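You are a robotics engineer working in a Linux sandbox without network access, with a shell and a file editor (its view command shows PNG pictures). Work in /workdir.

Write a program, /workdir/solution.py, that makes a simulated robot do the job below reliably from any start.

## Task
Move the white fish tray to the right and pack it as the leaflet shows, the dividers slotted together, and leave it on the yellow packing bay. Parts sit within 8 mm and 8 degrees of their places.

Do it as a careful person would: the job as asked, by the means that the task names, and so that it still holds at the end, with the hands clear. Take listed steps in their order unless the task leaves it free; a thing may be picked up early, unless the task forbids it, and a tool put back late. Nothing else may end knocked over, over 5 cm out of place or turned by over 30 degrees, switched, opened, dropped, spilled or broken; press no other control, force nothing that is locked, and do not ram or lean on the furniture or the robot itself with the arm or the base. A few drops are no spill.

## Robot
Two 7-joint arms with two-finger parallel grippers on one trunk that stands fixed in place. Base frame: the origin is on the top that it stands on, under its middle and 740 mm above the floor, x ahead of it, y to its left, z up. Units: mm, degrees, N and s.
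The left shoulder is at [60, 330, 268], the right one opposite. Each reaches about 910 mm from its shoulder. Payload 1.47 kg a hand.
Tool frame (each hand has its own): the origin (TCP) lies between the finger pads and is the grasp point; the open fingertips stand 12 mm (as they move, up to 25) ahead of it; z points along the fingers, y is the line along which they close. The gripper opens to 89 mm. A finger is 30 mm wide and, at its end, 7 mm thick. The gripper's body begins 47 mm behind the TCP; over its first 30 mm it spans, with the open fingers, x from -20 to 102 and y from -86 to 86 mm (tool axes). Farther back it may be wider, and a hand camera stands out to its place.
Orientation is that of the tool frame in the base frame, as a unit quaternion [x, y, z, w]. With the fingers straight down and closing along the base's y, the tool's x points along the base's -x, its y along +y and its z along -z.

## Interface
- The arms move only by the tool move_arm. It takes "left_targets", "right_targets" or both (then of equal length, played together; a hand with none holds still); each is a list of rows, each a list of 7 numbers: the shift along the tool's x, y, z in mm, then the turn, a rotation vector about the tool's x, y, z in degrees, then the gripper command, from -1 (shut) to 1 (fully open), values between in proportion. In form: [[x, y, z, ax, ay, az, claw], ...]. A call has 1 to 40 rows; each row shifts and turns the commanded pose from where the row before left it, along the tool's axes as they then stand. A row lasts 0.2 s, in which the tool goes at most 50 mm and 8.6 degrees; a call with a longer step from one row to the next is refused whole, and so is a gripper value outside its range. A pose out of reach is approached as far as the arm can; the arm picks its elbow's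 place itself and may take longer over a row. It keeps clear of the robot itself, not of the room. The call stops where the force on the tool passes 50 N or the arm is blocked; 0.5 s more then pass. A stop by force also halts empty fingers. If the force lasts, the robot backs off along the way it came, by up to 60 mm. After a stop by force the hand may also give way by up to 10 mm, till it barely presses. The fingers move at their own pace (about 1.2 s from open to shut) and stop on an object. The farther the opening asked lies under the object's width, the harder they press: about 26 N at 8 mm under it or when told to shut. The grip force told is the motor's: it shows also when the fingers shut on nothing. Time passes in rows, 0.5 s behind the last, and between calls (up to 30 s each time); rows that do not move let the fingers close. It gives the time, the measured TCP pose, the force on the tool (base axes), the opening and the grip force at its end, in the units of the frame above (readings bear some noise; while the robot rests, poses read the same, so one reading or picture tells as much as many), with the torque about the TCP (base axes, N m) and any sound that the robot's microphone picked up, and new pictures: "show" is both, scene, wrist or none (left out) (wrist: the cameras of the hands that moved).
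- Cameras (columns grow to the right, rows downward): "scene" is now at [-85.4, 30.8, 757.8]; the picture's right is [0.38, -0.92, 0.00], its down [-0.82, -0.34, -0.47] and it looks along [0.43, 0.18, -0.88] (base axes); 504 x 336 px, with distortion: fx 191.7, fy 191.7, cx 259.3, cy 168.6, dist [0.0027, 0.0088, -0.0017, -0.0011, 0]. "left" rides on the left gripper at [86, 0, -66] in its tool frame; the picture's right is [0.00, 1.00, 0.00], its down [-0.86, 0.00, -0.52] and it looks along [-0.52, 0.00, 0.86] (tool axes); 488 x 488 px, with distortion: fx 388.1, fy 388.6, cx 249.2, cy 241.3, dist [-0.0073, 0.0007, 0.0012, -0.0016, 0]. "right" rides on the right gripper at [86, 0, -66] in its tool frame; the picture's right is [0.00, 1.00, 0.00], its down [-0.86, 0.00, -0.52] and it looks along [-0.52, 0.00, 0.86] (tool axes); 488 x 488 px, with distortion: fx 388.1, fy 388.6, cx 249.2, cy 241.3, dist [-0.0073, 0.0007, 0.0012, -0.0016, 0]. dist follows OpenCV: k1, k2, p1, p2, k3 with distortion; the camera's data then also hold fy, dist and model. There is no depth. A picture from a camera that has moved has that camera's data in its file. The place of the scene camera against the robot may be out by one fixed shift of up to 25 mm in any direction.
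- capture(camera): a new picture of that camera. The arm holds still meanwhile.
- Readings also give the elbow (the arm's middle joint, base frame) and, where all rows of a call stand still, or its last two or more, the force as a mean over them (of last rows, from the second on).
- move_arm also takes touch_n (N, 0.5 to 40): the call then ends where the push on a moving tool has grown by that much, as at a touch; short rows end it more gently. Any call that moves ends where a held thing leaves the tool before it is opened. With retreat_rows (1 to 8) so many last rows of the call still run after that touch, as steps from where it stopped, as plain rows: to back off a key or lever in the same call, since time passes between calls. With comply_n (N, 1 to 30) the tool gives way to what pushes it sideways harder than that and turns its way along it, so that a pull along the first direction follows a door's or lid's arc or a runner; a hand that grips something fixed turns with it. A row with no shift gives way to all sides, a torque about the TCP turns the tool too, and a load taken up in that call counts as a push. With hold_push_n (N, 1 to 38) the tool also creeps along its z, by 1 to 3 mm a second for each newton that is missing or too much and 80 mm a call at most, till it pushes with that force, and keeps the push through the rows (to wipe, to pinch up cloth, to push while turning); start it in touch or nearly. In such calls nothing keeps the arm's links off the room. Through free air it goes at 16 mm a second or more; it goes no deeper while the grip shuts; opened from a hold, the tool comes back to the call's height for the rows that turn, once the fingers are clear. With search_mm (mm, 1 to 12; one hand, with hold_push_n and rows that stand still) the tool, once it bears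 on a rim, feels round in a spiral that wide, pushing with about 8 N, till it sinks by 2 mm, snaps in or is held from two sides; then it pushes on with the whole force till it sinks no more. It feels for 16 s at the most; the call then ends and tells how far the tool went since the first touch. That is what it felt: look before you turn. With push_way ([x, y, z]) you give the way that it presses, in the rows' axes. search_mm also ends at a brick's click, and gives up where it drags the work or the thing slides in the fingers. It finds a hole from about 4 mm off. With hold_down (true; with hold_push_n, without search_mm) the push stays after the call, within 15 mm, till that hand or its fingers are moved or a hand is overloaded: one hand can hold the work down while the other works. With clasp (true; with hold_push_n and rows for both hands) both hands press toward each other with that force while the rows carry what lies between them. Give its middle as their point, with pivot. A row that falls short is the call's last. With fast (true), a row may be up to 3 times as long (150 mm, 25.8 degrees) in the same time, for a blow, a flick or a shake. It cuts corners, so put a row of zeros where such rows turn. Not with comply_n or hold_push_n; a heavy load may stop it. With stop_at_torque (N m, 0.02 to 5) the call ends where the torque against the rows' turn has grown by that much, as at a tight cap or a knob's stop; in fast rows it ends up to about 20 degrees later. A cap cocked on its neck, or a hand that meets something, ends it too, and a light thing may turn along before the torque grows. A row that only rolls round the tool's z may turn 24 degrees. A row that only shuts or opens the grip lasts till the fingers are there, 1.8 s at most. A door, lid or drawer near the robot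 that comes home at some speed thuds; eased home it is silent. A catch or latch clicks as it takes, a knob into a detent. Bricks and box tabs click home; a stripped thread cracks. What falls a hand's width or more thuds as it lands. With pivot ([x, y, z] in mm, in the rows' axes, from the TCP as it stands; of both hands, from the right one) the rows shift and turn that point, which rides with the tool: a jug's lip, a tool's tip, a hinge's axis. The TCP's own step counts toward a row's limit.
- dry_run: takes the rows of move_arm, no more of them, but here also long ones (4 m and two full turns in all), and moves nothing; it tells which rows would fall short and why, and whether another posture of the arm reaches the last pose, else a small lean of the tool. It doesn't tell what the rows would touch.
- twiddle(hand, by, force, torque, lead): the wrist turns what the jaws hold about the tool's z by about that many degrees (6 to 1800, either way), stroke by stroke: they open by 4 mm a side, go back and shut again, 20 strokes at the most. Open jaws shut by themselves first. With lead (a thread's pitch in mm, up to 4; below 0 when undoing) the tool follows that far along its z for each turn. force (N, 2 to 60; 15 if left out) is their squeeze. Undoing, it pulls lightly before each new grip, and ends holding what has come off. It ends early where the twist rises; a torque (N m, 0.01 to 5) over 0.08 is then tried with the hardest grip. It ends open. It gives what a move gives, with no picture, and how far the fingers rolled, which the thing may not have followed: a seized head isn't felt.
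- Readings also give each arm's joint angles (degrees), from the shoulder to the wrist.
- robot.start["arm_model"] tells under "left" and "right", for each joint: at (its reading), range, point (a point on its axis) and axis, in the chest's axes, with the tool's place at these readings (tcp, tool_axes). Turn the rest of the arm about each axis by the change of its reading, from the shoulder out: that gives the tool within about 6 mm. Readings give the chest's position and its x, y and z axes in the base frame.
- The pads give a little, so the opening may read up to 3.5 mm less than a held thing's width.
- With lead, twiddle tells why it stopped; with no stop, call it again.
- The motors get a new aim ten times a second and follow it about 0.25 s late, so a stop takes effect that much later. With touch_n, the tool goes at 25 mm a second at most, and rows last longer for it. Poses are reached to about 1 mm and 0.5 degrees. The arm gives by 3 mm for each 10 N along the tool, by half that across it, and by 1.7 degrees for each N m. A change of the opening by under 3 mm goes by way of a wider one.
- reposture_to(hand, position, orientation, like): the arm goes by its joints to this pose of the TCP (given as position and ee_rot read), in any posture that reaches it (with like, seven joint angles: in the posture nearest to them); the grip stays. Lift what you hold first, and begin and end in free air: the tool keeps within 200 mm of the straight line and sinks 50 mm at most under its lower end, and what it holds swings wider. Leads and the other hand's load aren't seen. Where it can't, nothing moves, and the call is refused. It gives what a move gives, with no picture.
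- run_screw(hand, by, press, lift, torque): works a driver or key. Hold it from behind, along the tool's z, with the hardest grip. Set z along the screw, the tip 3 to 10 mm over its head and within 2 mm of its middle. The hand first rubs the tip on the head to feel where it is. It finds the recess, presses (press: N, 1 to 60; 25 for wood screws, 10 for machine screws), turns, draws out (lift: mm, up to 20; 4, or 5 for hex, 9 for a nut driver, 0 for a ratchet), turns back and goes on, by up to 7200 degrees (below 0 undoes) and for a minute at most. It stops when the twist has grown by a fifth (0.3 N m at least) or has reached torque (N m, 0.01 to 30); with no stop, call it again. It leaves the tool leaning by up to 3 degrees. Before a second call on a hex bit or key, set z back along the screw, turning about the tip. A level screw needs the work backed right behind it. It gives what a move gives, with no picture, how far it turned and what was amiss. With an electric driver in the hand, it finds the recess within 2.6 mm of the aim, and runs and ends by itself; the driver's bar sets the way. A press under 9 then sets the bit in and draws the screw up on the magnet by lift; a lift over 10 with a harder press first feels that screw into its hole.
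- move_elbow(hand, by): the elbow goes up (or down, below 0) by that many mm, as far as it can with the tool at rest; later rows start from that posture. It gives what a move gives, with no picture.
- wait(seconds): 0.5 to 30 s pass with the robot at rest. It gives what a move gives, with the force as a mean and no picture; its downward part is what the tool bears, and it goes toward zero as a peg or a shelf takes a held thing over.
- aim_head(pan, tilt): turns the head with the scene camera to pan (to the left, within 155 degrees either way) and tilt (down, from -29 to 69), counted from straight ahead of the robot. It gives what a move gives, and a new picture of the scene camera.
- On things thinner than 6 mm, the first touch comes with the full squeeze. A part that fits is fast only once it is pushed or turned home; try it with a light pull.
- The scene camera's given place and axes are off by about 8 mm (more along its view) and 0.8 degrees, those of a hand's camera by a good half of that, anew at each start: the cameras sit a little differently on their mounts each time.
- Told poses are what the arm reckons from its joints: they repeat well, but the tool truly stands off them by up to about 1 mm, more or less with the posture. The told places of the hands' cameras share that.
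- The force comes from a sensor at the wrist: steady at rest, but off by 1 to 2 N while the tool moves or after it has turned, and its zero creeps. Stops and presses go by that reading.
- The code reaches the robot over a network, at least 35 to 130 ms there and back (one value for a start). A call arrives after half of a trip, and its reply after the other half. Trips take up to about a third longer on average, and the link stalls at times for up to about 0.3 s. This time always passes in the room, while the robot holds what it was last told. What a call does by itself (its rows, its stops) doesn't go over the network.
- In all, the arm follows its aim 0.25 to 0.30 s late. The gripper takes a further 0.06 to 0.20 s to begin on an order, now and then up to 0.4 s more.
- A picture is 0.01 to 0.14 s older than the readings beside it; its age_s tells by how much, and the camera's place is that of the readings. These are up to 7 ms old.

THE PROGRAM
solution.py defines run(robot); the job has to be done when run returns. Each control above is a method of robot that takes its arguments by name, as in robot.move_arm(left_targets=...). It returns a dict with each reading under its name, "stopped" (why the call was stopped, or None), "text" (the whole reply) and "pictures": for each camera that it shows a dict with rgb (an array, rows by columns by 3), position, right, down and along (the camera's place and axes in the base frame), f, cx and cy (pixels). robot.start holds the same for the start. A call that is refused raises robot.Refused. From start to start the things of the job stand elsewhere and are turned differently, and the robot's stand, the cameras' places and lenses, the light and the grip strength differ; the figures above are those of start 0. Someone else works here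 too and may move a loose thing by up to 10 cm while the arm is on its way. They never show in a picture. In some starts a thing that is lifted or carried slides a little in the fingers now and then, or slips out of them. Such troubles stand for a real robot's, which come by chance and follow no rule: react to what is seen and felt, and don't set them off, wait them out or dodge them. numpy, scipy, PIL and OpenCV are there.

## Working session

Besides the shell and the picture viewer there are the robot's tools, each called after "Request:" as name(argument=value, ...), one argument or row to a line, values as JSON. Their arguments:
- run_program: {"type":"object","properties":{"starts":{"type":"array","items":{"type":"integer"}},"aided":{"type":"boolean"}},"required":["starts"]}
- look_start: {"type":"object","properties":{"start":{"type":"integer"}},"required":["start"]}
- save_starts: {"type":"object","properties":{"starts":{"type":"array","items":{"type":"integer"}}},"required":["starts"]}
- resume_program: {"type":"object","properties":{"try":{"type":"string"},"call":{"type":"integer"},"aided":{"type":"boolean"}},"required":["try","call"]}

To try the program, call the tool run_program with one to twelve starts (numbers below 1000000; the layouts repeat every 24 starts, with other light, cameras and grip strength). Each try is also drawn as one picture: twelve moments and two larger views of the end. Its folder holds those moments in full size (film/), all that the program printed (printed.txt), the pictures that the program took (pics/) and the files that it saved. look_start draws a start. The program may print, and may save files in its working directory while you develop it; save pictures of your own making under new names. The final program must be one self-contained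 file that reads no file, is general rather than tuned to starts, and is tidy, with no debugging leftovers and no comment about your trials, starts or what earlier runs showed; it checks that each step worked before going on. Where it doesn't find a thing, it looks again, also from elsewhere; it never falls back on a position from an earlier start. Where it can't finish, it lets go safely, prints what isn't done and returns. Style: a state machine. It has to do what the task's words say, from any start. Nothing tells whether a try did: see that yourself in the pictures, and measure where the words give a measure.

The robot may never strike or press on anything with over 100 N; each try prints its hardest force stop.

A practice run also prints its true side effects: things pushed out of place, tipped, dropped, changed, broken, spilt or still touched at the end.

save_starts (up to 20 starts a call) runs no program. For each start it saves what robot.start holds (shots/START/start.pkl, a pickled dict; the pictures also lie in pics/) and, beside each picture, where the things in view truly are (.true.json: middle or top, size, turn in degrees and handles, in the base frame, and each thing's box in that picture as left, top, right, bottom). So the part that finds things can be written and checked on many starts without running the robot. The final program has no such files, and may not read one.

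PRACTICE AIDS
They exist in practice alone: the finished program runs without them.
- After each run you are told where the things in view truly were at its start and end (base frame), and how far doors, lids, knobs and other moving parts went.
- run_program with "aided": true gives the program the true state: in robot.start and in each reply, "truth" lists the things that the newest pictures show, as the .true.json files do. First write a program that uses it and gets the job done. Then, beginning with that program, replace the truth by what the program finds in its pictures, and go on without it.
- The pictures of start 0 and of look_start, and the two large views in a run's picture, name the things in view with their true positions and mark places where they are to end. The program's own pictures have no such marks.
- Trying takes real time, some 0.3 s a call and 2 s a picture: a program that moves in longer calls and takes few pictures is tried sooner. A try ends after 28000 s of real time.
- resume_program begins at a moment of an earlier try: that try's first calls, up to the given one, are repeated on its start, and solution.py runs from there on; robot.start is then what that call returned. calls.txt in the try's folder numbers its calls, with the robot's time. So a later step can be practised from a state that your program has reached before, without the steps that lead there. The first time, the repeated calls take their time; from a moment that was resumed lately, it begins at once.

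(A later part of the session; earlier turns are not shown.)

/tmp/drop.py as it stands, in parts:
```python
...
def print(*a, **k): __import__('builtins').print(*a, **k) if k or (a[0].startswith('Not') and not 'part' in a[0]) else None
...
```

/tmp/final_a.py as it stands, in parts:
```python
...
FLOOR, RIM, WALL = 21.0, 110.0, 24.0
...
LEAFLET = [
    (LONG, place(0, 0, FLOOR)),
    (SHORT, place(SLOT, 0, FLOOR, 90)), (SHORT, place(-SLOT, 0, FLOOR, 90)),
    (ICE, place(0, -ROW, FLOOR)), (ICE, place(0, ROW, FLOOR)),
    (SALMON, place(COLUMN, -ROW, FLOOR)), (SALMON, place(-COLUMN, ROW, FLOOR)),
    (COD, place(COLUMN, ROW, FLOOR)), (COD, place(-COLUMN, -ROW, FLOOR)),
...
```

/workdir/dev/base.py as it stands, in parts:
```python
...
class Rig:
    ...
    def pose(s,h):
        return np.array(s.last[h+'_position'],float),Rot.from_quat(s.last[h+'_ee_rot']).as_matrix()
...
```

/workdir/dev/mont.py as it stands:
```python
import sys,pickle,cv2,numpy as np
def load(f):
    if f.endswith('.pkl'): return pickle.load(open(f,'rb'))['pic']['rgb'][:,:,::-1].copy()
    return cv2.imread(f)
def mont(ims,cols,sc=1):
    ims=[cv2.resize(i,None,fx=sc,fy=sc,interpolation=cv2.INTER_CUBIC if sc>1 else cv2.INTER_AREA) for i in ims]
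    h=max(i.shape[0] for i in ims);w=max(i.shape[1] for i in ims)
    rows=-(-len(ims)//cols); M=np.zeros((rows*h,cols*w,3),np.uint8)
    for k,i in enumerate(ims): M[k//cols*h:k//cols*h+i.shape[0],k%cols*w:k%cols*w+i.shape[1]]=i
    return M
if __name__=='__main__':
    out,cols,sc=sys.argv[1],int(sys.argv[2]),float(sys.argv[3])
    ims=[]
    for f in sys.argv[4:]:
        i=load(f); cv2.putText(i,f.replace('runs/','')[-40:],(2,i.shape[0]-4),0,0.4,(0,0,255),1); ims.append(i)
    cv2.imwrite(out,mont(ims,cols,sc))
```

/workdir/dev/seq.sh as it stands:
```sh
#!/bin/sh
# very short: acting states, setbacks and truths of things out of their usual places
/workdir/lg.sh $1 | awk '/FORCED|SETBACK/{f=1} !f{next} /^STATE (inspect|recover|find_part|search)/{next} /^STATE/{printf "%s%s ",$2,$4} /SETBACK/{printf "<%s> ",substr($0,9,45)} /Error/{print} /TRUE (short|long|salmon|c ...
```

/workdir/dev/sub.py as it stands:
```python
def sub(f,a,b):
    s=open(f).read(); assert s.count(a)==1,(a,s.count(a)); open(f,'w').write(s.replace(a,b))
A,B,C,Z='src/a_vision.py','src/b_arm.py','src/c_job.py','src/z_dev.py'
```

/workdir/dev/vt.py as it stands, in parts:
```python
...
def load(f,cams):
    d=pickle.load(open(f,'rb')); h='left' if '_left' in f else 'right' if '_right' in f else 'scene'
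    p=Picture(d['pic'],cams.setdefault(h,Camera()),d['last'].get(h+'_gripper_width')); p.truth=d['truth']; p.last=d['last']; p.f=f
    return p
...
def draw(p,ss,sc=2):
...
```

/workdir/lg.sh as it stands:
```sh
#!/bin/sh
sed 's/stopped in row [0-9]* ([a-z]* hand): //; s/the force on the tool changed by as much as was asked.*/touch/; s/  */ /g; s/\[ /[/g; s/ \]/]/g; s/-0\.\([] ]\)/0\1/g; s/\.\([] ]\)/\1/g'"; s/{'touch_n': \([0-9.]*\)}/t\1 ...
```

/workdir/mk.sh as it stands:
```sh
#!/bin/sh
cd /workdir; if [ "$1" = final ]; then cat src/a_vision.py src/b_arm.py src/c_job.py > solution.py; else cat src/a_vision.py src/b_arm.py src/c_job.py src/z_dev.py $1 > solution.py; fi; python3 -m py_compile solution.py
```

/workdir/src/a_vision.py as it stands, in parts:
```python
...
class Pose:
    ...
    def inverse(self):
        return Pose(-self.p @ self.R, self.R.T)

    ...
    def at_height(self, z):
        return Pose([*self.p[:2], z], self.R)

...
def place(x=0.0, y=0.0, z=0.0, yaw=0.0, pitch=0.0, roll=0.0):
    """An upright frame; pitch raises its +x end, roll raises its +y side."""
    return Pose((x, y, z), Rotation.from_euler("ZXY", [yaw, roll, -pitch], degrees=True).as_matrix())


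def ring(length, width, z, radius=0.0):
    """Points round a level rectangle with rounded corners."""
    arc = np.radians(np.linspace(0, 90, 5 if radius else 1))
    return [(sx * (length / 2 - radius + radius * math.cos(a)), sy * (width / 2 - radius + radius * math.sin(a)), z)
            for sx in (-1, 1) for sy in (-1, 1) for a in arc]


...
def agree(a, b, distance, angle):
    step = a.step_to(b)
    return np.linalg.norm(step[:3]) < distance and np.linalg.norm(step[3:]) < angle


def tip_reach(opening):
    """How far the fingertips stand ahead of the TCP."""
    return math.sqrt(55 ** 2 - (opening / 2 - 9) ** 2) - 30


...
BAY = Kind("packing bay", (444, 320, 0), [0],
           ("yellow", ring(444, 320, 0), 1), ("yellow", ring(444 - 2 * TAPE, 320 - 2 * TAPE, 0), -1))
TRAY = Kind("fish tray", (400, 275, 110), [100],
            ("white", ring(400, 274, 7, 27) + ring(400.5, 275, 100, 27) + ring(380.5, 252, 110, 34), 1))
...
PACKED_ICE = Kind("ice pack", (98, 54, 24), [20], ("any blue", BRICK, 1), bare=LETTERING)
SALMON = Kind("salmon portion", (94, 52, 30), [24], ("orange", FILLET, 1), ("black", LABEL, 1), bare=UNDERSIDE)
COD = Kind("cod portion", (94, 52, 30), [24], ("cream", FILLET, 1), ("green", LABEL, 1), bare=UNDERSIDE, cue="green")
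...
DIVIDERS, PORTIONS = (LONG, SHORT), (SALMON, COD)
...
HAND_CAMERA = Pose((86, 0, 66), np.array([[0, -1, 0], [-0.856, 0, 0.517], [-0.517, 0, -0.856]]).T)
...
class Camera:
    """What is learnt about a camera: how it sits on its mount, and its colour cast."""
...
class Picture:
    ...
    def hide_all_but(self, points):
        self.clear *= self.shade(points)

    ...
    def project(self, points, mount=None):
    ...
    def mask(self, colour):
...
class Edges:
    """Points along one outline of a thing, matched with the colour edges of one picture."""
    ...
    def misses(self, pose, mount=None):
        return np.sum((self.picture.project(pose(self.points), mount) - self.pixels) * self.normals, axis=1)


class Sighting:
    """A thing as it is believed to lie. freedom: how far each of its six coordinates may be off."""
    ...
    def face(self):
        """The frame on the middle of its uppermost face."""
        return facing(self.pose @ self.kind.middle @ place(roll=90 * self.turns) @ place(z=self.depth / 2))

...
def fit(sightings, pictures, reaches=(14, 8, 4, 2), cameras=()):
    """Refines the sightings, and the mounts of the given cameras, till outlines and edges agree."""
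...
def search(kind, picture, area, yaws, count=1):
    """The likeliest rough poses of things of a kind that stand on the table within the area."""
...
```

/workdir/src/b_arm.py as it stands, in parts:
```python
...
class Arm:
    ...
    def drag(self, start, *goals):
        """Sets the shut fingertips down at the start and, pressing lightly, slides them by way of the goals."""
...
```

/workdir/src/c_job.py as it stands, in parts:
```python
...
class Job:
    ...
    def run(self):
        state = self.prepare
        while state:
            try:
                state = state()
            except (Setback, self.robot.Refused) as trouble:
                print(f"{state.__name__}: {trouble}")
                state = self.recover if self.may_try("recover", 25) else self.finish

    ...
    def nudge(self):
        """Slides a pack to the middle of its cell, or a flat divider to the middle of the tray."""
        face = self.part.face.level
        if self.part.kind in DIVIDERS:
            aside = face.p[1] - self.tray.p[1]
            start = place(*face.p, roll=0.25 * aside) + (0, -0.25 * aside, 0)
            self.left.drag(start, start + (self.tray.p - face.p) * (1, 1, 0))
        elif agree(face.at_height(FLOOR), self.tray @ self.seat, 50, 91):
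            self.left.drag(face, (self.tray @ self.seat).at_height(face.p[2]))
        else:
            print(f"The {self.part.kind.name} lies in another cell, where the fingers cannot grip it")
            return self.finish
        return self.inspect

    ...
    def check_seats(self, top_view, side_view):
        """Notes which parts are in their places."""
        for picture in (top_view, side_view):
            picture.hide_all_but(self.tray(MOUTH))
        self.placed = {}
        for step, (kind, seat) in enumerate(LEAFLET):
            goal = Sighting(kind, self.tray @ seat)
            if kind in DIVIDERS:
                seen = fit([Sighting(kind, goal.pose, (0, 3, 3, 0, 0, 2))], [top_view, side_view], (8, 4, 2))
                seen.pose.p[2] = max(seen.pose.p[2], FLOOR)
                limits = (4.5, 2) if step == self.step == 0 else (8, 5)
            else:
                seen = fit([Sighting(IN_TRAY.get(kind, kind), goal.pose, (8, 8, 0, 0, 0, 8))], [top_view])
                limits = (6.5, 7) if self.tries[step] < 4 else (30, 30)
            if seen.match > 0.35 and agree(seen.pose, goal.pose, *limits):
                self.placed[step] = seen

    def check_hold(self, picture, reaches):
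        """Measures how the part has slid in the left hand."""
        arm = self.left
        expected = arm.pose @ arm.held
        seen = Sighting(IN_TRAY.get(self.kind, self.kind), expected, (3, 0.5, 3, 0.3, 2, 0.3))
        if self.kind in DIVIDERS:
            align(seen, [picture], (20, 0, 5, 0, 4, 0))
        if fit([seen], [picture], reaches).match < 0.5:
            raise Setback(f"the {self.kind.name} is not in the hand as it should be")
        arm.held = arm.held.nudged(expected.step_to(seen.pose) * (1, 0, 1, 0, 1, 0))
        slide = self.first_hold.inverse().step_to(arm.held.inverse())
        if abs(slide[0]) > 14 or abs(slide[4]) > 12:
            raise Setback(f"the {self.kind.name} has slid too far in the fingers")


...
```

View /tmp/m.png

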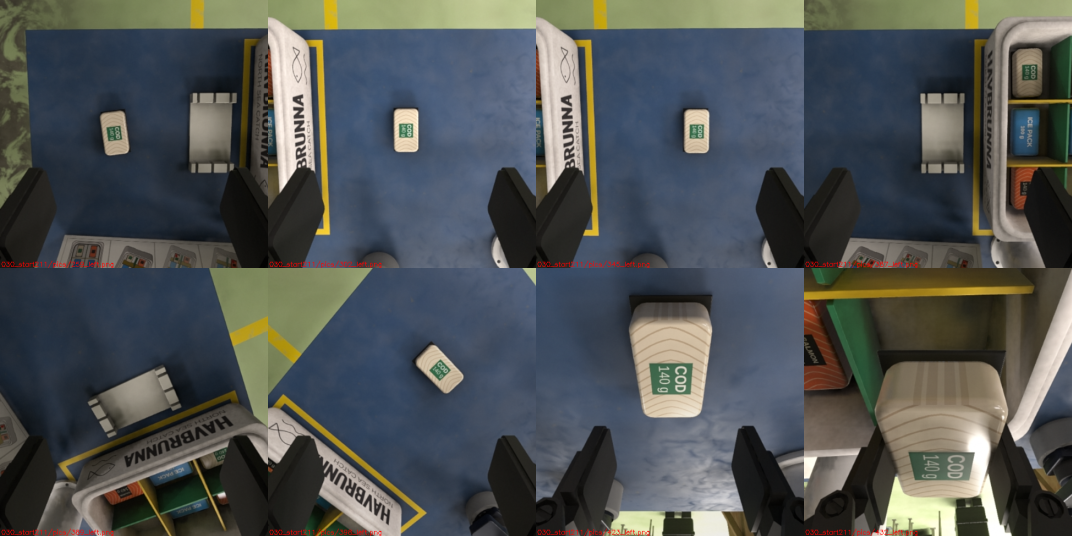

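```bash
cd /workdir && cat runs/030_start211/pics/270_left.json | tr -d ' \n' | cut -c1-400; echo; cat >> dev/vt.py <<'E'
def loadpng(f,cam,opening=88.8):
    d=json.load(open(f[:-4]+'.json')); d['rgb']=cv2.imread(f)[:,:,::-1]
    return Picture(d,cam,opening)
def pngcam(r):
    cam=Camera(); P=[loadpng(f,cam) for f in sorted(glob.glob(r+'/pics/*_left.png'))[1:6]]
    b=fit([Sighting(BAY,search(BAY,P[0],(140,540,50,450),np.arange(-20,21,2))[0])],P,(20,12,6,3,2),[cam]); return cam,b
E
cat > /tmp/w.py <<'E'
import sys; sys.path[:0]=['/workdir/dev']
from vt import *
r='runs/030_start211'; cam,b=pngcam(r); print(cam.mount,cam.cast,b.match); ims=[]
for n in (270,314,357,432):
    p=loadpng(f'{r}/pics/{n}_left.png',cam,52); hand=p.told@HAND_CAMERA.inverse()
    g=place(z=30)@place(0,0,-8,pitch=-15)@place(z=tip_reach(52)-7)
    s=fit([Sighting(COD,hand@g.inverse(),(3,.5,3,.3,2,.3))],[p],(30,16,8,4)); print(n,s.match,[ (int((abs(e.misses(s.pose))<3).sum()),e.in_view) for o in COD.outlines for e in [Edges(p,o,s.pose,4)]])
    u=p.project(s.pose(np.array([[12,12,30],[12,-12,30],[-13,13,30],[-13,-13,30],[30,0,30],[46,0,15]]))).astype(int); print(p.chroma[u[:,1],u[:,0]].T,p.rgb[u[:,1],u[:,0]].max(1))
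    im=draw(p,[s],1); m=im.copy(); m[p.mask('cream')>0]=(0,255,255); m[p.mask('green')>0]=(255,0,0); ims.append(cv2.addWeighted(im,.75,m,.25,0)[130:440,110:400])
cv2.imwrite('/tmp/m.png',mont(ims,4,1))
E
python3 /tmp/w.py
```

```text
{"position":[329.7,225.1,208.6],"right":[0.0085,-0.9976,0.0681],"down":[-0.693,0.0433,0.7196],"along":[-0.7209,-0.0532,-0.691],"f":388.1,"cx":249.2,"cy":241.3,"fy":388.6,"dist":[-0.0073,0.0007,0.0012,-0.0016,0],"model":"radial","age_s":0.036}

[ 0.35  4.34  1.75 -0.27 -0.43  0.07] [ 0.04 -0.04] 0.8388213680045222
270 0.47926895799236224 [(100, 141), (18, 78)]
[[-0.34 -0.09 -0.34 -0.14  0.05  0.07]
 [-0.19 -0.06 -0.19 -0.09 -0.1  -0.14]] [ 83.81 113.32  95.46 133.39 166.08 124.79]
314 0.38044579533941236 [(62, 141), (22, 77)]
[[-0.37 -0.13 -0.35 -0.16  0.06  0.07]
 [-0.21 -0.08 -0.19 -0.1  -0.12 -0.13]] [ 64.7   89.44  74.98 109.94 128.91 107.73]
357 0.4371833839918946 [(87, 141), (22, 77)]
[[-0.36 -0.13 -0.36 -0.16  0.05  0.06]
 [-0.2  -0.08 -0.2  -0.1  -0.12 -0.15]] [ 67.63  93.04  79.76 115.78 141.44 112.39]
432 0.4852173143312384 [(102, 143), (22, 79)]
[[-0.34 -0.1  -0.36 -0.14  0.05  0.06]
 [-0.2  -0.08 -0.2  -0.08 -0.12 -0.14]] [ 73.95  97.2   88.75 130.6  154.34 125.76]
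```

View /tmp/m.png

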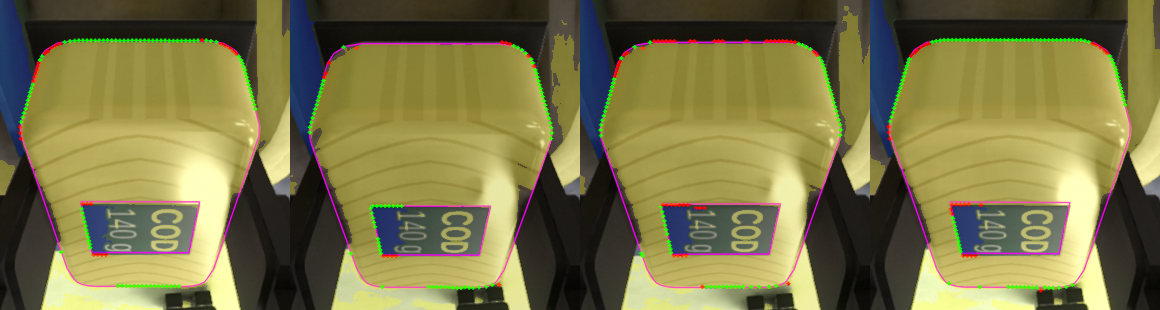

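```bash
cd /workdir && cat > dev/margins.py <<'E'
import glob,re,sys,collections,numpy as np
D=collections.defaultdict(lambda:([],[]))
for f in sum((glob.glob(f'/workdir/runs/{p}*/log.txt') for p in sys.argv[1:]),[]):
    for l in open(f):
        if l.startswith('STATE'): st=l.split()[1]
        if '.pkl' in l: cam=l.split('_')[1][0]
        m=re.search(r'fit (\w+) .*step \[([^\]]*)\] match ([\d.]+) view ([\d.]+) ERR \[([^\]]*)\]',l)
        if m:
            e=np.array(m[5].split(),float); s=np.array(m[2].split(),float)
            good=np.linalg.norm(e[:2])<6 and abs(e[2])<8 and abs(e[3])<4
            if float(m[4])<.6 and st!='lay_in': continue
            if good: D[st,cam,m[1]][0].append(float(m[3]))
            elif np.linalg.norm(e[:3])>20 and (st!='inspect' or m[1]=='fish' or np.linalg.norm(s[:3])<8 and abs(s[5])<7): D[st,cam,m[1]][1].append(float(m[3]))
for k in sorted(D):
    g,b=map(sorted,D[k]); print(*k,len(g),'low',*g[:4],'| false',len(b),*b[-3:])
E
python3 dev/margins.py 02[0-2] 025 026 019
```

```text
approach l cod 27 low 0.85 0.86 0.87 0.87 | false 0
approach l ice 45 low 0.78 0.8 0.87 0.9 | false 0
approach l long 67 low 0.66 0.69 0.7 0.72 | false 0
approach l salmon 37 low 0.74 0.81 0.84 0.84 | false 0
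approach l short 140 low 0.22 0.22 0.23 0.23 | false 0
find_bay l long 46 low 0.79 0.81 0.82 0.84 | false 0
find_bay l packing 60 low 0.62 0.63 0.63 0.63 | false 0
find_part l cod 43 low 0.87 0.91 0.92 0.92 | false 61 0.3 0.31 0.32
find_part l ice 70 low 0.52 0.53 0.6 0.66 | false 3 0.03 0.06 0.1
find_part l long 61 low 0.66 0.68 0.7 0.71 | false 1 0.03
find_part l salmon 58 low 0.66 0.7 0.71 0.72 | false 3 0.14 0.15 0.21
find_part l short 146 low 0.39 0.46 0.64 0.65 | false 18 0.93 0.93 0.95
inspect l fish 920 low 0.33 0.48 0.51 0.51 | false 7 0.06 0.26 0.31
inspect r cod 58 low 0.56 0.62 0.65 0.65 | false 635 0.1 0.12 0.16
inspect r fish 741 low 0.67 0.68 0.73 0.75 | false 0
inspect r ice 293 low 0.79 0.79 0.8 0.81 | false 1189 0.0 0.0 0.0
inspect r long 574 low 0.54 0.54 0.55 0.55 | false 165 0.04 0.19 0.22
inspect r salmon 154 low 0.55 0.57 0.6 0.6 | false 1264 0.17 0.17 0.17
inspect r short 691 low 0.36 0.37 0.37 0.38 | false 776 0.14 0.14 0.15
lay_in l cod 28 low 0.81 0.83 0.83 0.83 | false 0
lay_in l ice 47 low 0.94 0.94 0.95 0.95 | false 0
lay_in l salmon 35 low 0.85 0.85 0.85 0.86 | false 0
lay_in r fish 220 low 0.68 0.69 0.69 0.7 | false 0
move_tray l fish 669 low 0.52 0.52 0.61 0.61 | false 0
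slot_in r fish 182 low 0.56 0.56 0.57 0.57 | false 8 0.2 0.21 0.32
slot_in r long 65 low 0.75 0.81 0.83 0.83 | false 1 0.92
slot_in r short 116 low 0.6 0.64 0.64 0.65 | false 0
```

```bash
cd /workdir && python3 dev/margins.py 022 025 026 | grep -E "short|ice|inspect l"; cat > dev/t14.py <<'E'
import sys; sys.path[:0]=['/workdir/dev']
from vt import *
from multiprocessing import Pool
L=[(PACKED_ICE,0,-56.5),(PACKED_ICE,0,56.5),(SALMON,116.7,-56.5),(SALMON,-116.7,56.5),(COD,116.7,56.5),(COD,-116.7,-56.5)]
def one(r):
    cam,b=pngcam(r); p=loadpng(sorted(glob.glob(r+'/pics/*_left.png'))[-1],cam)
    t=fit([Sighting(TRAY,b.pose+(max(342-b.pose.p[0],0),0,0))],[p]); p.hide_all_but(t.pose(ring(342,218,110,20)))
    return f"{r[-3:]} {b.match:.2f} {t.match:.2f} | "+' '.join('%.2f'%fit([Sighting(k,t.pose@place(x,y,21),(8,8,0,0,0,8))],[p]).match for k,x,y in L)
if __name__=='__main__': print('\n'.join(Pool(2).map(one,sorted(glob.glob(f'runs/{sys.argv[1]}_*')))))
E
python3 dev/t14.py 030
```

```text
approach l ice 45 low 0.78 0.8 0.87 0.9 | false 0
approach l short 54 low 0.82 0.82 0.85 0.87 | false 0
find_part l ice 70 low 0.52 0.53 0.6 0.66 | false 3 0.03 0.06 0.1
find_part l short 82 low 0.46 0.64 0.66 0.68 | false 4 0.89 0.93 0.93
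inspect l fish 393 low 0.48 0.73 0.75 0.76 | false 6 0.06 0.06 0.26
inspect r ice 293 low 0.79 0.79 0.8 0.81 | false 351 0.0 0.0 0.0
inspect r short 443 low 0.38 0.46 0.46 0.47 | false 200 0.03 0.03 0.14
lay_in l ice 47 low 0.94 0.94 0.95 0.95 | false 0
slot_in r short 57 low 0.6 0.64 0.66 0.66 | false 0
200 0.94 0.94 | 0.88 1.00 0.86 0.76 0.94 0.70
201 0.86 0.92 | 0.91 0.94 0.79 0.66 0.79 0.59
202 0.75 0.89 | 0.90 0.93 0.71 0.62 0.82 0.57
203 0.88 0.92 | 0.98 0.94 0.78 0.68 0.91 0.75
204 0.79 0.88 | 0.93 0.94 0.88 0.68 0.77 0.72
205 0.64 0.92 | 0.88 0.96 0.83 0.68 0.93 0.71
206 0.84 0.93 | 0.99 0.99 0.80 0.62 0.90 0.73
207 0.70 0.92 | 0.97 0.93 0.83 0.68 0.87 0.73
208 0.90 0.92 | 0.61 0.79 0.77 0.54 0.85 0.64
209 0.73 0.92 | 0.88 0.81 0.82 0.55 0.86 0.56
210 0.95 0.91 | 1.00 0.93 0.77 0.69 0.89 0.55
211 0.84 0.92 | 0.73 0.63 0.77 0.60 0.76 0.49
```

```bash
cd /workdir && python3 - <<'E'
import sys; sys.path.insert(0,'dev')
from sub import *
sub(C,"if seen.match > 0.35 and agree","if seen.match > 0.28 and agree")
sub(C,"if fit([seen], [picture], reaches).match < 0.5:","if fit([seen], [picture], reaches).match < 0.3:")
sub(C,"""        face = self.part.face.level
        if self.part.kind in DIVIDERS:
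""","""        face = self.part.face.level
        seats = [(self.tray @ seat).at_height(face.p[2]) for kind, seat in LEAFLET if kind is self.part.kind]
        if self.part.kind in DIVIDERS:
""")
sub(C,"""        elif agree(face.at_height(FLOOR), self.tray @ self.seat, 50, 91):
            self.left.drag(face, (self.tray @ self.seat).at_height(face.p[2]))
""","""        elif near := [seat for seat in seats if agree(face, seat, 50, 95)]:
            self.left.drag(face, near[0])
""")
E
./mk.sh
```

```text
(no output)
```

Request:
run_program(
  starts=[300,301,302,303,304,305,306,307,308,309,310,311],
  aided=true,
)

```text
start 300: the program ran to its end; ended at 509 s after 268 calls; force stops 0; side effects: none; picture: runs/031_start300/film.png
truly, at the start (base frame, mm): yellow packing bay top [315.0, 275.0, 0.0], turned 90.0 degrees; white fish tray middle [293.0, -19.0, 55.0], turned -169.0 degrees; long divider middle [335.0, 471.0, 41.0], turned -180.0 degrees; short divider middle [335.0, 505.0, 41.0], turned -180.0 degrees; short divider middle [335.0, 539.0, 41.0], turned -180.0 degrees; salmon portion middle [466.0, 613.0, 15.0], turned -175.0 degrees; cod portion middle [343.0, 712.0, 15.0], turned -176.0 degrees; small ice pack middle [481.0, 733.0, 12.0], turned 176.0 degrees; salmon portion middle [197.0, 598.0, 15.0], turned -172.0 degrees; cod portion middle [326.0, 625.0, 15.0], turned -176.0 degrees; small ice pack middle [197.0, 708.0, 12.0], turned -173.0 degrees; leaflet middle [17.0, 610.0, 133.0], turned 93.0 degrees
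truly, at the end (base frame, mm): white fish tray middle [341.0, 277.0, 55.0], turned -180.0 degrees; long divider middle [341.0, 276.0, 56.0], turned -180.0 degrees; short divider middle [400.0, 276.0, 56.0], turned -90.0 degrees; short divider middle [283.0, 276.0, 56.0], turned -90.0 degrees; salmon portion middle [458.0, 220.0, 36.0], turned -179.0 degrees; cod portion middle [226.0, 219.0, 36.0], turned -179.0 degrees; small ice pack middle [339.0, 332.0, 33.0], turned -179.0 degrees; salmon portion middle [224.0, 331.0, 36.0], turned 179.0 degrees; cod portion middle [457.0, 333.0, 36.0], turned -179.0 degrees; small ice pack middle [341.0, 218.0, 33.0], turned -180.0 degrees
pick: stopped in row 5 (left hand): the held thing left the tool; the commanded pose is now the measured one
recover: stopped in row 1 (left hand): the held thing left the tool; the commanded pose is now the measured one

start 301: the program ran to its end; ended at 1038 s after 540 calls; force stops 0; side effects: none; picture: runs/031_start301/film.png
truly, at the start (base frame, mm): yellow packing bay top [315.0, 275.0, 0.0], turned 90.0 degrees; white fish tray middle [306.0, 72.0, 55.0], turned 178.0 degrees; long divider middle [335.0, 471.0, 41.0], turned -180.0 degrees; short divider middle [335.0, 505.0, 41.0], turned -180.0 degrees; short divider middle [335.0, 539.0, 41.0], turned -180.0 degrees; salmon portion middle [464.0, 610.0, 15.0], turned 173.0 degrees; cod portion middle [316.0, 701.0, 15.0], turned -180.0 degrees; small ice pack middle [468.0, 725.0, 12.0], turned 154.0 degrees; salmon portion middle [194.0, 608.0, 15.0], turned -168.0 degrees; cod portion middle [346.0, 602.0, 15.0], turned -179.0 degrees; small ice pack middle [200.0, 715.0, 12.0], turned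 -180.0 degrees; leaflet middle [-9.0, 652.0, 133.0], turned 94.0 degrees
truly, at the end (base frame, mm): white fish tray middle [342.0, 277.0, 55.0], turned 180.0 degrees; long divider middle [342.0, 276.0, 56.0], turned 179.0 degrees; short divider middle [283.0, 277.0, 56.0], turned 90.0 degrees; short divider middle [401.0, 276.0, 56.0], turned -91.0 degrees; salmon portion middle [223.0, 334.0, 36.0], turned 179.0 degrees; cod portion middle [224.0, 222.0, 36.0], turned -180.0 degrees; small ice pack middle [341.0, 335.0, 33.0], turned 179.0 degrees; salmon portion middle [457.0, 221.0, 36.0], turned 180.0 degrees; cod portion middle [459.0, 333.0, 36.0], turned 180.0 degrees; small ice pack middle [340.0, 221.0, 33.0], turned -179.0 degrees
slot_in: stopped in row 7 (left hand): the held thing left the tool; the commanded pose is now the measured one
pick: stopped in row 2 (left hand): the held thing left the tool; the commanded pose is now the measured one
slot_in: stopped in row 8 (left hand): the held thing left the tool; the commanded pose is now the measured one
pick: stopped in row 5 (left hand): the held thing left the tool; the commanded pose is now the measured one

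start 302: the program ran to its end; ended at 940 s after 489 calls; force stops 0; side effects: none; picture: runs/031_start302/film.png
truly, at the start (base frame, mm): yellow packing bay top [365.0, 225.0, 0.0], turned 90.0 degrees; white fish tray middle [320.0, -47.0, 55.0], turned 161.0 degrees; long divider middle [385.0, 421.0, 41.0], turned -180.0 degrees; short divider middle [385.0, 455.0, 41.0], turned -180.0 degrees; short divider middle [385.0, 489.0, 41.0], turned -180.0 degrees; salmon portion middle [511.0, 561.0, 15.0], turned 176.0 degrees; cod portion middle [383.0, 676.0, 15.0], turned -147.0 degrees; small ice pack middle [530.0, 672.0, 12.0], turned 168.0 degrees; salmon portion middle [253.0, 552.0, 15.0], turned -178.0 degrees; cod portion middle [380.0, 560.0, 15.0], turned -177.0 degrees; small ice pack middle [248.0, 644.0, 12.0], turned 174.0 degrees; leaflet middle [62.0, 615.0, 133.0], turned 84.0 degrees
truly, at the end (base frame, mm): yellow packing bay top [365.0, 225.0, 0.0], turned 90.0 degrees; white fish tray middle [367.0, 226.0, 55.0], turned 180.0 degrees; long divider middle [366.0, 227.0, 56.0], turned 180.0 degrees; short divider middle [308.0, 227.0, 56.0], turned -90.0 degrees; short divider middle [425.0, 227.0, 56.0], turned -90.0 degrees; salmon portion middle [250.0, 283.0, 36.0], turned 180.0 degrees; cod portion middle [248.0, 170.0, 36.0], turned 178.0 degrees; small ice pack middle [368.0, 283.0, 33.0], turned 180.0 degrees; salmon portion middle [483.0, 170.0, 36.0], turned 180.0 degrees; cod portion middle [483.0, 281.0, 36.0], turned 179.0 degrees; small ice pack middle [367.0, 170.0, 33.0], turned 180.0 degrees
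slot_in: stopped in row 2 (left hand): the held thing left the tool; the commanded pose is now the measured one
pick: stopped in row 2 (left hand): the held thing left the tool; the commanded pose is now the measured one
pick: stopped in row 3 (left hand): the held thing left the tool; the commanded pose is now the measured one
pick: stopped in row 4 (left hand): the held thing left the tool; the commanded pose is now the measured one

start 303: the program ran to its end; ended at 437 s after 242 calls; force stops 0; side effects: none; picture: runs/031_start303/film.png
truly, at the start (base frame, mm): yellow packing bay top [315.0, 275.0, 0.0], turned 90.0 degrees; white fish tray middle [302.0, 22.0, 55.0], turned 178.0 degrees; long divider middle [335.0, 471.0, 41.0], turned -180.0 degrees; short divider middle [335.0, 505.0, 41.0], turned -180.0 degrees; short divider middle [335.0, 539.0, 41.0], turned -180.0 degrees; salmon portion middle [477.0, 612.0, 15.0], turned -170.0 degrees; cod portion middle [331.0, 736.0, 15.0], turned 171.0 degrees; small ice pack middle [480.0, 722.0, 12.0], turned 165.0 degrees; salmon portion middle [208.0, 612.0, 15.0], turned 178.0 degrees; cod portion middle [331.0, 629.0, 15.0], turned -179.0 degrees; small ice pack middle [211.0, 707.0, 12.0], turned 178.0 degrees; leaflet middle [12.0, 647.0, 133.0], turned 83.0 degrees
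truly, at the end (base frame, mm): yellow packing bay top [315.0, 275.0, 0.0], turned 90.0 degrees; white fish tray middle [344.0, 276.0, 55.0], turned 180.0 degrees; long divider middle [343.0, 278.0, 56.0], turned 180.0 degrees; short divider middle [401.0, 277.0, 56.0], turned -91.0 degrees; short divider middle [284.0, 278.0, 56.0], turned -91.0 degrees; salmon portion middle [460.0, 219.0, 36.0], turned -180.0 degrees; cod portion middle [226.0, 220.0, 36.0], turned -180.0 degrees; small ice pack middle [343.0, 331.0, 33.0], turned 179.0 degrees; salmon portion middle [228.0, 333.0, 36.0], turned 179.0 degrees; cod portion middle [460.0, 332.0, 36.0], turned -179.0 degrees; small ice pack middle [343.0, 219.0, 33.0], turned 179.0 degrees

start 304: the program ran to its end; ended at 470 s after 259 calls; force stops 0; side effects: none; picture: runs/031_start304/film.png
truly, at the start (base frame, mm): yellow packing bay top [365.0, 275.0, 0.0], turned 90.0 degrees; white fish tray middle [318.0, -27.0, 55.0], turned 159.0 degrees; long divider middle [385.0, 471.0, 41.0], turned -180.0 degrees; short divider middle [385.0, 505.0, 41.0], turned -180.0 degrees; short divider middle [385.0, 539.0, 41.0], turned -180.0 degrees; salmon portion middle [528.0, 616.0, 15.0], turned -180.0 degrees; cod portion middle [393.0, 700.0, 15.0], turned -178.0 degrees; small ice pack middle [519.0, 726.0, 12.0], turned 174.0 degrees; salmon portion middle [229.0, 601.0, 15.0], turned -171.0 degrees; cod portion middle [376.0, 623.0, 15.0], turned -176.0 degrees; small ice pack middle [209.0, 696.0, 12.0], turned 174.0 degrees; leaflet middle [33.0, 662.0, 133.0], turned 88.0 degrees
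truly, at the end (base frame, mm): yellow packing bay top [365.0, 275.0, 0.0], turned 90.0 degrees; white fish tray middle [366.0, 278.0, 55.0], turned 180.0 degrees; long divider middle [367.0, 279.0, 56.0], turned 180.0 degrees; short divider middle [426.0, 279.0, 56.0], turned -90.0 degrees; short divider middle [308.0, 278.0, 56.0], turned -91.0 degrees; salmon portion middle [482.0, 224.0, 36.0], turned -180.0 degrees; cod portion middle [248.0, 223.0, 36.0], turned -179.0 degrees; small ice pack middle [366.0, 335.0, 33.0], turned 180.0 degrees; salmon portion middle [249.0, 335.0, 36.0], turned -178.0 degrees; cod portion middle [483.0, 336.0, 36.0], turned 179.0 degrees; small ice pack middle [365.0, 222.0, 33.0], turned 180.0 degrees
pick: stopped in row 4 (left hand): the held thing left the tool; the commanded pose is now the measured one
recover: stopped in row 1 (left hand): the held thing left the tool; the commanded pose is now the measured one

start 305: the program ran to its end; ended at 454 s after 258 calls; force stops 0; side effects: none; picture: runs/031_start305/film.png
truly, at the start (base frame, mm): yellow packing bay top [365.0, 275.0, 0.0], turned 90.0 degrees; white fish tray middle [287.0, 24.0, 55.0], turned 173.0 degrees; long divider middle [401.0, 448.0, 35.0], turned -173.0 degrees; short divider middle [385.0, 505.0, 41.0], turned -180.0 degrees; short divider middle [385.0, 539.0, 41.0], turned -180.0 degrees; salmon portion middle [515.0, 602.0, 15.0], turned 155.0 degrees; cod portion middle [372.0, 736.0, 15.0], turned 169.0 degrees; small ice pack middle [508.0, 714.0, 12.0], turned -180.0 degrees; salmon portion middle [250.0, 607.0, 15.0], turned -175.0 degrees; cod portion middle [390.0, 609.0, 15.0], turned -179.0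 degrees; small ice pack middle [224.0, 696.0, 12.0], turned 176.0 degrees; leaflet middle [56.0, 672.0, 133.0], turned 91.0 degrees
truly, at the end (base frame, mm): yellow packing bay top [365.0, 275.0, 0.0], turned 90.0 degrees; white fish tray middle [365.0, 277.0, 55.0], turned 180.0 degrees; long divider middle [366.0, 278.0, 56.0], turned -180.0 degrees; short divider middle [424.0, 279.0, 56.0], turned -90.0 degrees; short divider middle [307.0, 279.0, 56.0], turned -90.0 degrees; salmon portion middle [482.0, 224.0, 36.0], turned -180.0 degrees; cod portion middle [248.0, 222.0, 36.0], turned 179.0 degrees; small ice pack middle [366.0, 336.0, 33.0], turned 179.0 degrees; salmon portion middle [248.0, 336.0, 36.0], turned -180.0 degrees; cod portion middle [482.0, 334.0, 36.0], turned 180.0 degrees; small ice pack middle [366.0, 221.0, 33.0], turned -180.0 degrees

start 306: the program ran to its end; ended at 458 s after 262 calls; force stops 0; side effects: none; picture: runs/031_start306/film.png
truly, at the start (base frame, mm): yellow packing bay top [315.0, 275.0, 0.0], turned 90.0 degrees; white fish tray middle [297.0, -68.0, 55.0], turned 170.0 degrees; long divider middle [338.0, 454.0, 35.0], turned -179.0 degrees; short divider middle [335.0, 505.0, 41.0], turned -180.0 degrees; short divider middle [335.0, 539.0, 41.0], turned -180.0 degrees; salmon portion middle [478.0, 616.0, 15.0], turned -180.0 degrees; cod portion middle [321.0, 698.0, 15.0], turned 175.0 degrees; small ice pack middle [463.0, 709.0, 12.0], turned 163.0 degrees; salmon portion middle [199.0, 609.0, 15.0], turned -167.0 degrees; cod portion middle [357.0, 605.0, 15.0], turned 180.0 degrees; small ice pack middle [190.0, 725.0, 12.0], turned -172.0 degrees; leaflet middle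 [6.0, 632.0, 133.0], turned 86.0 degrees
truly, at the end (base frame, mm): white fish tray middle [343.0, 276.0, 55.0], turned 180.0 degrees; long divider middle [342.0, 277.0, 56.0], turned -180.0 degrees; short divider middle [400.0, 278.0, 56.0], turned -90.0 degrees; short divider middle [284.0, 278.0, 56.0], turned -90.0 degrees; salmon portion middle [458.0, 221.0, 36.0], turned 179.0 degrees; cod portion middle [226.0, 220.0, 36.0], turned 180.0 degrees; small ice pack middle [342.0, 220.0, 33.0], turned 180.0 degrees; salmon portion middle [226.0, 334.0, 36.0], turned -179.0 degrees; cod portion middle [460.0, 333.0, 36.0], turned 180.0 degrees; small ice pack middle [342.0, 335.0, 33.0], turned -180.0 degrees

start 307: the program ran to its end; ended at 427 s after 237 calls; force stops 0; side effects: none; picture: runs/031_start307/film.png
truly, at the start (base frame, mm): yellow packing bay top [315.0, 275.0, 0.0], turned 90.0 degrees; white fish tray middle [286.0, -24.0, 55.0], turned -174.0 degrees; long divider middle [335.0, 471.0, 41.0], turned -180.0 degrees; short divider middle [335.0, 505.0, 41.0], turned -180.0 degrees; short divider middle [335.0, 539.0, 41.0], turned -180.0 degrees; salmon portion middle [457.0, 608.0, 15.0], turned 169.0 degrees; cod portion middle [336.0, 716.0, 15.0], turned -173.0 degrees; small ice pack middle [480.0, 704.0, 12.0], turned 180.0 degrees; salmon portion middle [162.0, 620.0, 15.0], turned 177.0 degrees; cod portion middle [335.0, 624.0, 15.0], turned -175.0 degrees; small ice pack middle [194.0, 733.0, 12.0], turned -179.0 degrees; leaflet middle [-12.0, 633.0, 133.0], turned 87.0 degrees
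truly, at the end (base frame, mm): yellow packing bay top [315.0, 275.0, 0.0], turned 90.0 degrees; white fish tray middle [341.0, 278.0, 55.0], turned -180.0 degrees; long divider middle [341.0, 278.0, 56.0], turned -180.0 degrees; short divider middle [399.0, 279.0, 56.0], turned -90.0 degrees; short divider middle [282.0, 278.0, 56.0], turned -90.0 degrees; salmon portion middle [457.0, 221.0, 36.0], turned 180.0 degrees; cod portion middle [223.0, 221.0, 36.0], turned 179.0 degrees; small ice pack middle [341.0, 220.0, 33.0], turned -179.0 degrees; salmon portion middle [223.0, 333.0, 36.0], turned -179.0 degrees; cod portion middle [457.0, 335.0, 36.0], turned -180.0 degrees; small ice pack middle [342.0, 333.0, 33.0], turned -180.0 degrees

start 308: the program ran to its end; ended at 433 s after 238 calls; force stops 0; side effects: none; picture: runs/031_start308/film.png
truly, at the start (base frame, mm): yellow packing bay top [315.0, 275.0, 0.0], turned 90.0 degrees; white fish tray middle [286.0, -63.0, 55.0], turned 167.0 degrees; long divider middle [335.0, 471.0, 41.0], turned -180.0 degrees; short divider middle [335.0, 505.0, 41.0], turned -180.0 degrees; short divider middle [335.0, 539.0, 41.0], turned -180.0 degrees; salmon portion middle [466.0, 594.0, 15.0], turned 170.0 degrees; cod portion middle [320.0, 696.0, 15.0], turned 167.0 degrees; small ice pack middle [457.0, 724.0, 12.0], turned -167.0 degrees; salmon portion middle [200.0, 610.0, 15.0], turned -177.0 degrees; cod portion middle [329.0, 611.0, 15.0], turned 176.0 degrees; small ice pack middle [194.0, 715.0, 12.0], turned -180.0 degrees; leaflet middle [16.0, 652.0, 133.0], turned 94.0 degrees
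truly, at the end (base frame, mm): yellow packing bay top [315.0, 275.0, 0.0], turned 90.0 degrees; white fish tray middle [344.0, 276.0, 55.0], turned 180.0 degrees; long divider middle [343.0, 278.0, 56.0], turned -180.0 degrees; short divider middle [401.0, 278.0, 56.0], turned -90.0 degrees; short divider middle [284.0, 278.0, 56.0], turned -91.0 degrees; salmon portion middle [459.0, 222.0, 36.0], turned -179.0 degrees; cod portion middle [225.0, 222.0, 36.0], turned 179.0 degrees; small ice pack middle [342.0, 220.0, 33.0], turned 180.0 degrees; salmon portion middle [227.0, 335.0, 36.0], turned -179.0 degrees; cod portion middle [460.0, 334.0, 36.0], turned -180.0 degrees; small ice pack middle [344.0, 334.0, 33.0], turned 180.0 degrees

start 309: the program ran to its end; ended at 488 s after 282 calls; force stops 0; side effects: none; picture: runs/031_start309/film.png
truly, at the start (base frame, mm): yellow packing bay top [315.0, 275.0, 0.0], turned 90.0 degrees; white fish tray middle [306.0, -8.0, 55.0], turned -178.0 degrees; long divider middle [329.0, 456.0, 35.0], turned 179.0 degrees; short divider middle [335.0, 505.0, 41.0], turned -180.0 degrees; short divider middle [335.0, 539.0, 41.0], turned -180.0 degrees; salmon portion middle [492.0, 594.0, 15.0], turned 175.0 degrees; cod portion middle [336.0, 730.0, 15.0], turned -167.0 degrees; small ice pack middle [478.0, 729.0, 12.0], turned -178.0 degrees; salmon portion middle [212.0, 607.0, 15.0], turned -178.0 degrees; cod portion middle [348.0, 616.0, 15.0], turned 177.0 degrees; small ice pack middle [210.0, 697.0, 12.0], turned 176.0 degrees; leaflet middle [35.0, 634.0, 133.0], turned 91.0 degrees
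truly, at the end (base frame, mm): white fish tray middle [341.0, 277.0, 55.0], turned -180.0 degrees; long divider middle [341.0, 276.0, 56.0], turned -180.0 degrees; short divider middle [399.0, 276.0, 56.0], turned -90.0 degrees; short divider middle [282.0, 276.0, 56.0], turned -90.0 degrees; salmon portion middle [458.0, 222.0, 36.0], turned 180.0 degrees; cod portion middle [222.0, 220.0, 36.0], turned 180.0 degrees; small ice pack middle [341.0, 333.0, 33.0], turned 179.0 degrees; salmon portion middle [224.0, 333.0, 36.0], turned -180.0 degrees; cod portion middle [457.0, 334.0, 36.0], turned -179.0 degrees; small ice pack middle [342.0, 220.0, 33.0], turned 179.0 degrees

start 310: the program ran to its end; ended at 453 s after 261 calls; force stops 0; side effects: none; picture: runs/031_start310/film.png
truly, at the start (base frame, mm): yellow packing bay top [315.0, 275.0, 0.0], turned 90.0 degrees; white fish tray middle [336.0, 43.0, 55.0], turned 178.0 degrees; long divider middle [345.0, 451.0, 35.0], turned -176.0 degrees; short divider middle [335.0, 505.0, 41.0], turned -180.0 degrees; short divider middle [335.0, 539.0, 41.0], turned -180.0 degrees; salmon portion middle [487.0, 600.0, 15.0], turned 168.0 degrees; cod portion middle [340.0, 716.0, 15.0], turned 166.0 degrees; small ice pack middle [487.0, 705.0, 12.0], turned 173.0 degrees; salmon portion middle [207.0, 618.0, 15.0], turned -178.0 degrees; cod portion middle [357.0, 615.0, 15.0], turned -174.0 degrees; small ice pack middle [209.0, 737.0, 12.0], turned -161.0 degrees; leaflet middle [35.0, 636.0, 133.0], turned 90.0 degrees
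truly, at the end (base frame, mm): white fish tray middle [342.0, 276.0, 55.0], turned 180.0 degrees; long divider middle [343.0, 276.0, 56.0], turned 180.0 degrees; short divider middle [401.0, 276.0, 56.0], turned -90.0 degrees; short divider middle [284.0, 276.0, 56.0], turned -91.0 degrees; salmon portion middle [458.0, 219.0, 36.0], turned 179.0 degrees; cod portion middle [224.0, 220.0, 36.0], turned -179.0 degrees; small ice pack middle [342.0, 220.0, 33.0], turned 180.0 degrees; salmon portion middle [226.0, 333.0, 36.0], turned -180.0 degrees; cod portion middle [457.0, 333.0, 36.0], turned 180.0 degrees; small ice pack middle [341.0, 333.0, 33.0], turned -180.0 degrees

start 311: the program ran to its end; ended at 447 s after 243 calls; force stops 0; side effects: none; picture: runs/031_start311/film.png
truly, at the start (base frame, mm): yellow packing bay top [365.0, 275.0, 0.0], turned 90.0 degrees; white fish tray middle [293.0, -87.0, 55.0], turned 179.0 degrees; long divider middle [385.0, 471.0, 41.0], turned -180.0 degrees; short divider middle [385.0, 505.0, 41.0], turned -180.0 degrees; short divider middle [385.0, 539.0, 41.0], turned -180.0 degrees; salmon portion middle [512.0, 606.0, 15.0], turned 179.0 degrees; cod portion middle [391.0, 721.0, 15.0], turned -178.0 degrees; small ice pack middle [522.0, 732.0, 12.0], turned 174.0 degrees; salmon portion middle [250.0, 595.0, 15.0], turned -175.0 degrees; cod portion middle [388.0, 629.0, 15.0], turned -170.0 degrees; small ice pack middle [270.0, 732.0, 12.0], turned 176.0 degrees; leaflet middle [73.0, 628.0, 133.0], turned 92.0 degrees
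truly, at the end (base frame, mm): yellow packing bay top [365.0, 275.0, 0.0], turned 90.0 degrees; white fish tray middle [366.0, 276.0, 55.0], turned -180.0 degrees; long divider middle [366.0, 277.0, 56.0], turned 180.0 degrees; short divider middle [424.0, 277.0, 56.0], turned -90.0 degrees; short divider middle [307.0, 277.0, 56.0], turned -90.0 degrees; salmon portion middle [483.0, 220.0, 36.0], turned -180.0 degrees; cod portion middle [250.0, 219.0, 36.0], turned 179.0 degrees; small ice pack middle [366.0, 333.0, 33.0], turned -180.0 degrees; salmon portion middle [248.0, 331.0, 36.0], turned 180.0 degrees; cod portion middle [482.0, 332.0, 36.0], turned -180.0 degrees; small ice pack middle [368.0, 219.0, 33.0], turned -179.0 degrees
```

```bash
cd /workdir && python3 dev/judge.py 031 | cut -c1-70; for s in 301 302; do dev/seq.sh 031_start$s 1000; done; grep -h "STOP" runs/031*/log.txt runs/025*/log.txt | grep -v -e "as was asked" -e "left the tool" | cut -c1-200 | head; python3 - <<'E'
import glob,re,numpy as np
o=[]
for f in glob.glob('/workdir/runs/031*/log.txt')+glob.glob('/workdir/runs/02[5-9]*/log.txt'):
    for l in open(f):
        if l.startswith('STATE'): st=l.split()[1]
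        m=re.search(r' F \[([^\]]*)\]',l)
        if m: o.append((round(float(np.linalg.norm(np.array(m[1].split(),float))),1),st,f.split('/')[-2]))
print(sorted(o)[-8:])
E
```

```text
031_start300 OK   tray [341.0, 277.0] 0 worst 2.5 mm 1 deg  | pick: st
031_start301 OK   tray [342.0, 277.0] 0 worst 2.4 mm 1 deg  | slot_in:
031_start302 OK   tray [367.0, 226.0] 0 worst 2.4 mm 2 deg  | slot_in:
031_start303 OK   tray [344.0, 276.0] 0 worst 2.6 mm 1 deg  | 
031_start304 OK   tray [366.0, 278.0] 0 worst 2.6 mm 2 deg  | pick: st
031_start305 OK   tray [365.0, 277.0] 0 worst 3.5 mm 1 deg  | 
031_start306 OK   tray [343.0, 276.0] 0 worst 2.7 mm 1 deg  | 
031_start307 OK   tray [341.0, 278.0] 0 worst 2.0 mm 1 deg  | 
031_start308 OK   tray [344.0, 276.0] 0 worst 3.4 mm 1 deg  | 
031_start309 OK   tray [341.0, 277.0] 0 worst 2.4 mm 1 deg  | 
031_start310 OK   tray [342.0, 276.0] 0 worst 1.8 mm 1 deg  | 
031_start311 OK   tray [366.0, 276.0] 0 worst 2.1 mm 1 deg  | 
<the held thing left the tool; the commanded p> sh[339 441 18 0 118] pick1 slot_in1 move_tray2 sh[339 440 18 0 118] jostle2 move_tray2 sh[339 440 18 0 118] jostle2 sh[341 403 2 -1 90] pick2 hand_over2 set_aside2 sh[341 -65 35 0 0] move_tray2 sh[341 -65 35 0 0] pick2 <the held thing left the tool; the commanded p> sh[344 -65 35 0 0] pick2 slot_in2 <the held thing left the tool; the commanded p> sh[338 -2 2 1 90] pick2 hand_over2 set_aside2 sh[342 -109 35 -1 0] pick2 slot_in2 approach3 pick3 lay_in3 sm[344 222 137 0 4] sm[340 221 49 0 4] sm[340 221 33 1 0] sm[468 725 12 -26 0] approach4 pick4 lay_in4 sm[342 333 142 0 4] sm[341 333 52 0 4] sm[340 221 33 1 0] sm[341 335 33 -1 0] approach5 pick5 <the held thing left the tool; the commanded p> sa[463 612 15 -7 0] pick5 lay_in5 sa[459 221 147 0 5] sa[457 222 51 0 5] sa[457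 221 36 0 0] sa[463 612 15 -7 0] pick6 lay_in6 sa[225 333 146 0 3] sa[223 334 54 0 3] sa[457 221 36 0 0] sa[223 334 36 -1 0] approach7 pick7 lay_in7 co[458 332 146 0 4] co[4

<the held thing left the tool; the commanded p> lo[364 391 19 0 119] sh[385 453 41 0 5] move_tray0 lo[364 389 18 0 118] jostle0 move_tray0 jostle0 lo[366 355 2 -1 90] pick0 <the held thing left the tool; the commanded p> pick0 jostle0 move_tray0 pick0 hand_over0 set_aside0 lo[365 -117 35 0 0] move_tray0 pick0 slot_in0 approach1 pick1 <the held thing left the tool; the commanded p> pick1 slot_in1 pick2 slot_in2 approach3 pick3 lay_in3 sm[366 170 143 0 4] sm[366 171 54 0 4] sm[530 672 12 -12 0] sm[367 170 33 0 0] approach4 pick4 lay_in4 sm[365 282 139 0 4] sm[367 282 49 0 4] sm[368 283 33 0 0] sm[367 170 33 0 0] approach5 pick5 <the held thing left the tool; the commanded p> sa[511 555 15 -2 0] pick5 lay_in5 sa[483 170 145 0 4] sa[483 170 49 0 4] sa[483 170 36 0 0] sa[511 555 15 -2 0] pick6 lay_in6 sa[250 281 146 0 2] sa[250 282 52 0 3] sa[483 170 36 0 0] sa[250 283 36 0 0] approach7 pick7 lay_in7 co[485 281 145 0 4] co[483 281 51 0 4] co[383 676 15 33 0] co[483 281 36 -1 0] approach8 pi

[(11.0, 'approach', '026_start1'), (11.0, 'find_bay', '026_start1'), (11.0, 'inspect', '026_start1'), (11.2, 'inspect', '026_start1'), (11.4, 'find_part', '026_start1'), (11.7, 'find_bay', '026_start1'), (11.8, 'prepare', '026_start1'), (12.9, 'pick', '031_start302')]
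```

```bash
cd /workdir && sed -i 's/self.may_try("recover", 25)/self.may_try("recover", 40)/' src/c_job.py && ./mk.sh final && cp solution.py /tmp/final_b.py && awk 'length>120' solution.py | wc -l; grep -n -E "open\(|pickle|truth|log\(|imwrite|print" solution.py; grep -n "#" solution.py | cut -c1-130
```

```text
0
101:    levels: heights at which its footprint shows the first outline's colour.
164:        logs = np.log(self.rgb + 4)
372:def footprint(kind, yaw):
373:    """A kernel that answers 1 to the kind's footprint, standing clear, in a view from above."""
389:    answers = np.array([cv2.filter2D(above, -1, footprint(kind, yaw), borderType=cv2.BORDER_CONSTANT) for yaw in yaws])
659:                print(f"{state.__name__}: {trouble}")
926:            print(f"The {self.part.kind.name} lies in another cell, where the fingers cannot grip it")
1015:            print("Not done: the tray is not on the packing bay")
1018:                print(f"Not done: part {step + 1} ({kind.name}) is not in its place")
18:# ---------------------------------------------------------------- geometry
95:# ---------------------------------------------------------------- things
136:# ---------------------------------------------------------------- vision
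459:# ---------------------------------------------------------------- arms
602:# ---------------------------------------------------------------- the job
620:# Where to look, to the left of the bay's middle: the dividers' rack, the packs, and the place that the tray came from.
686:    # ---- states of the job
871:    # ---- states for parts that have fallen or lie badly
1021:    # ---- choices
1057:    # ---- looks
```

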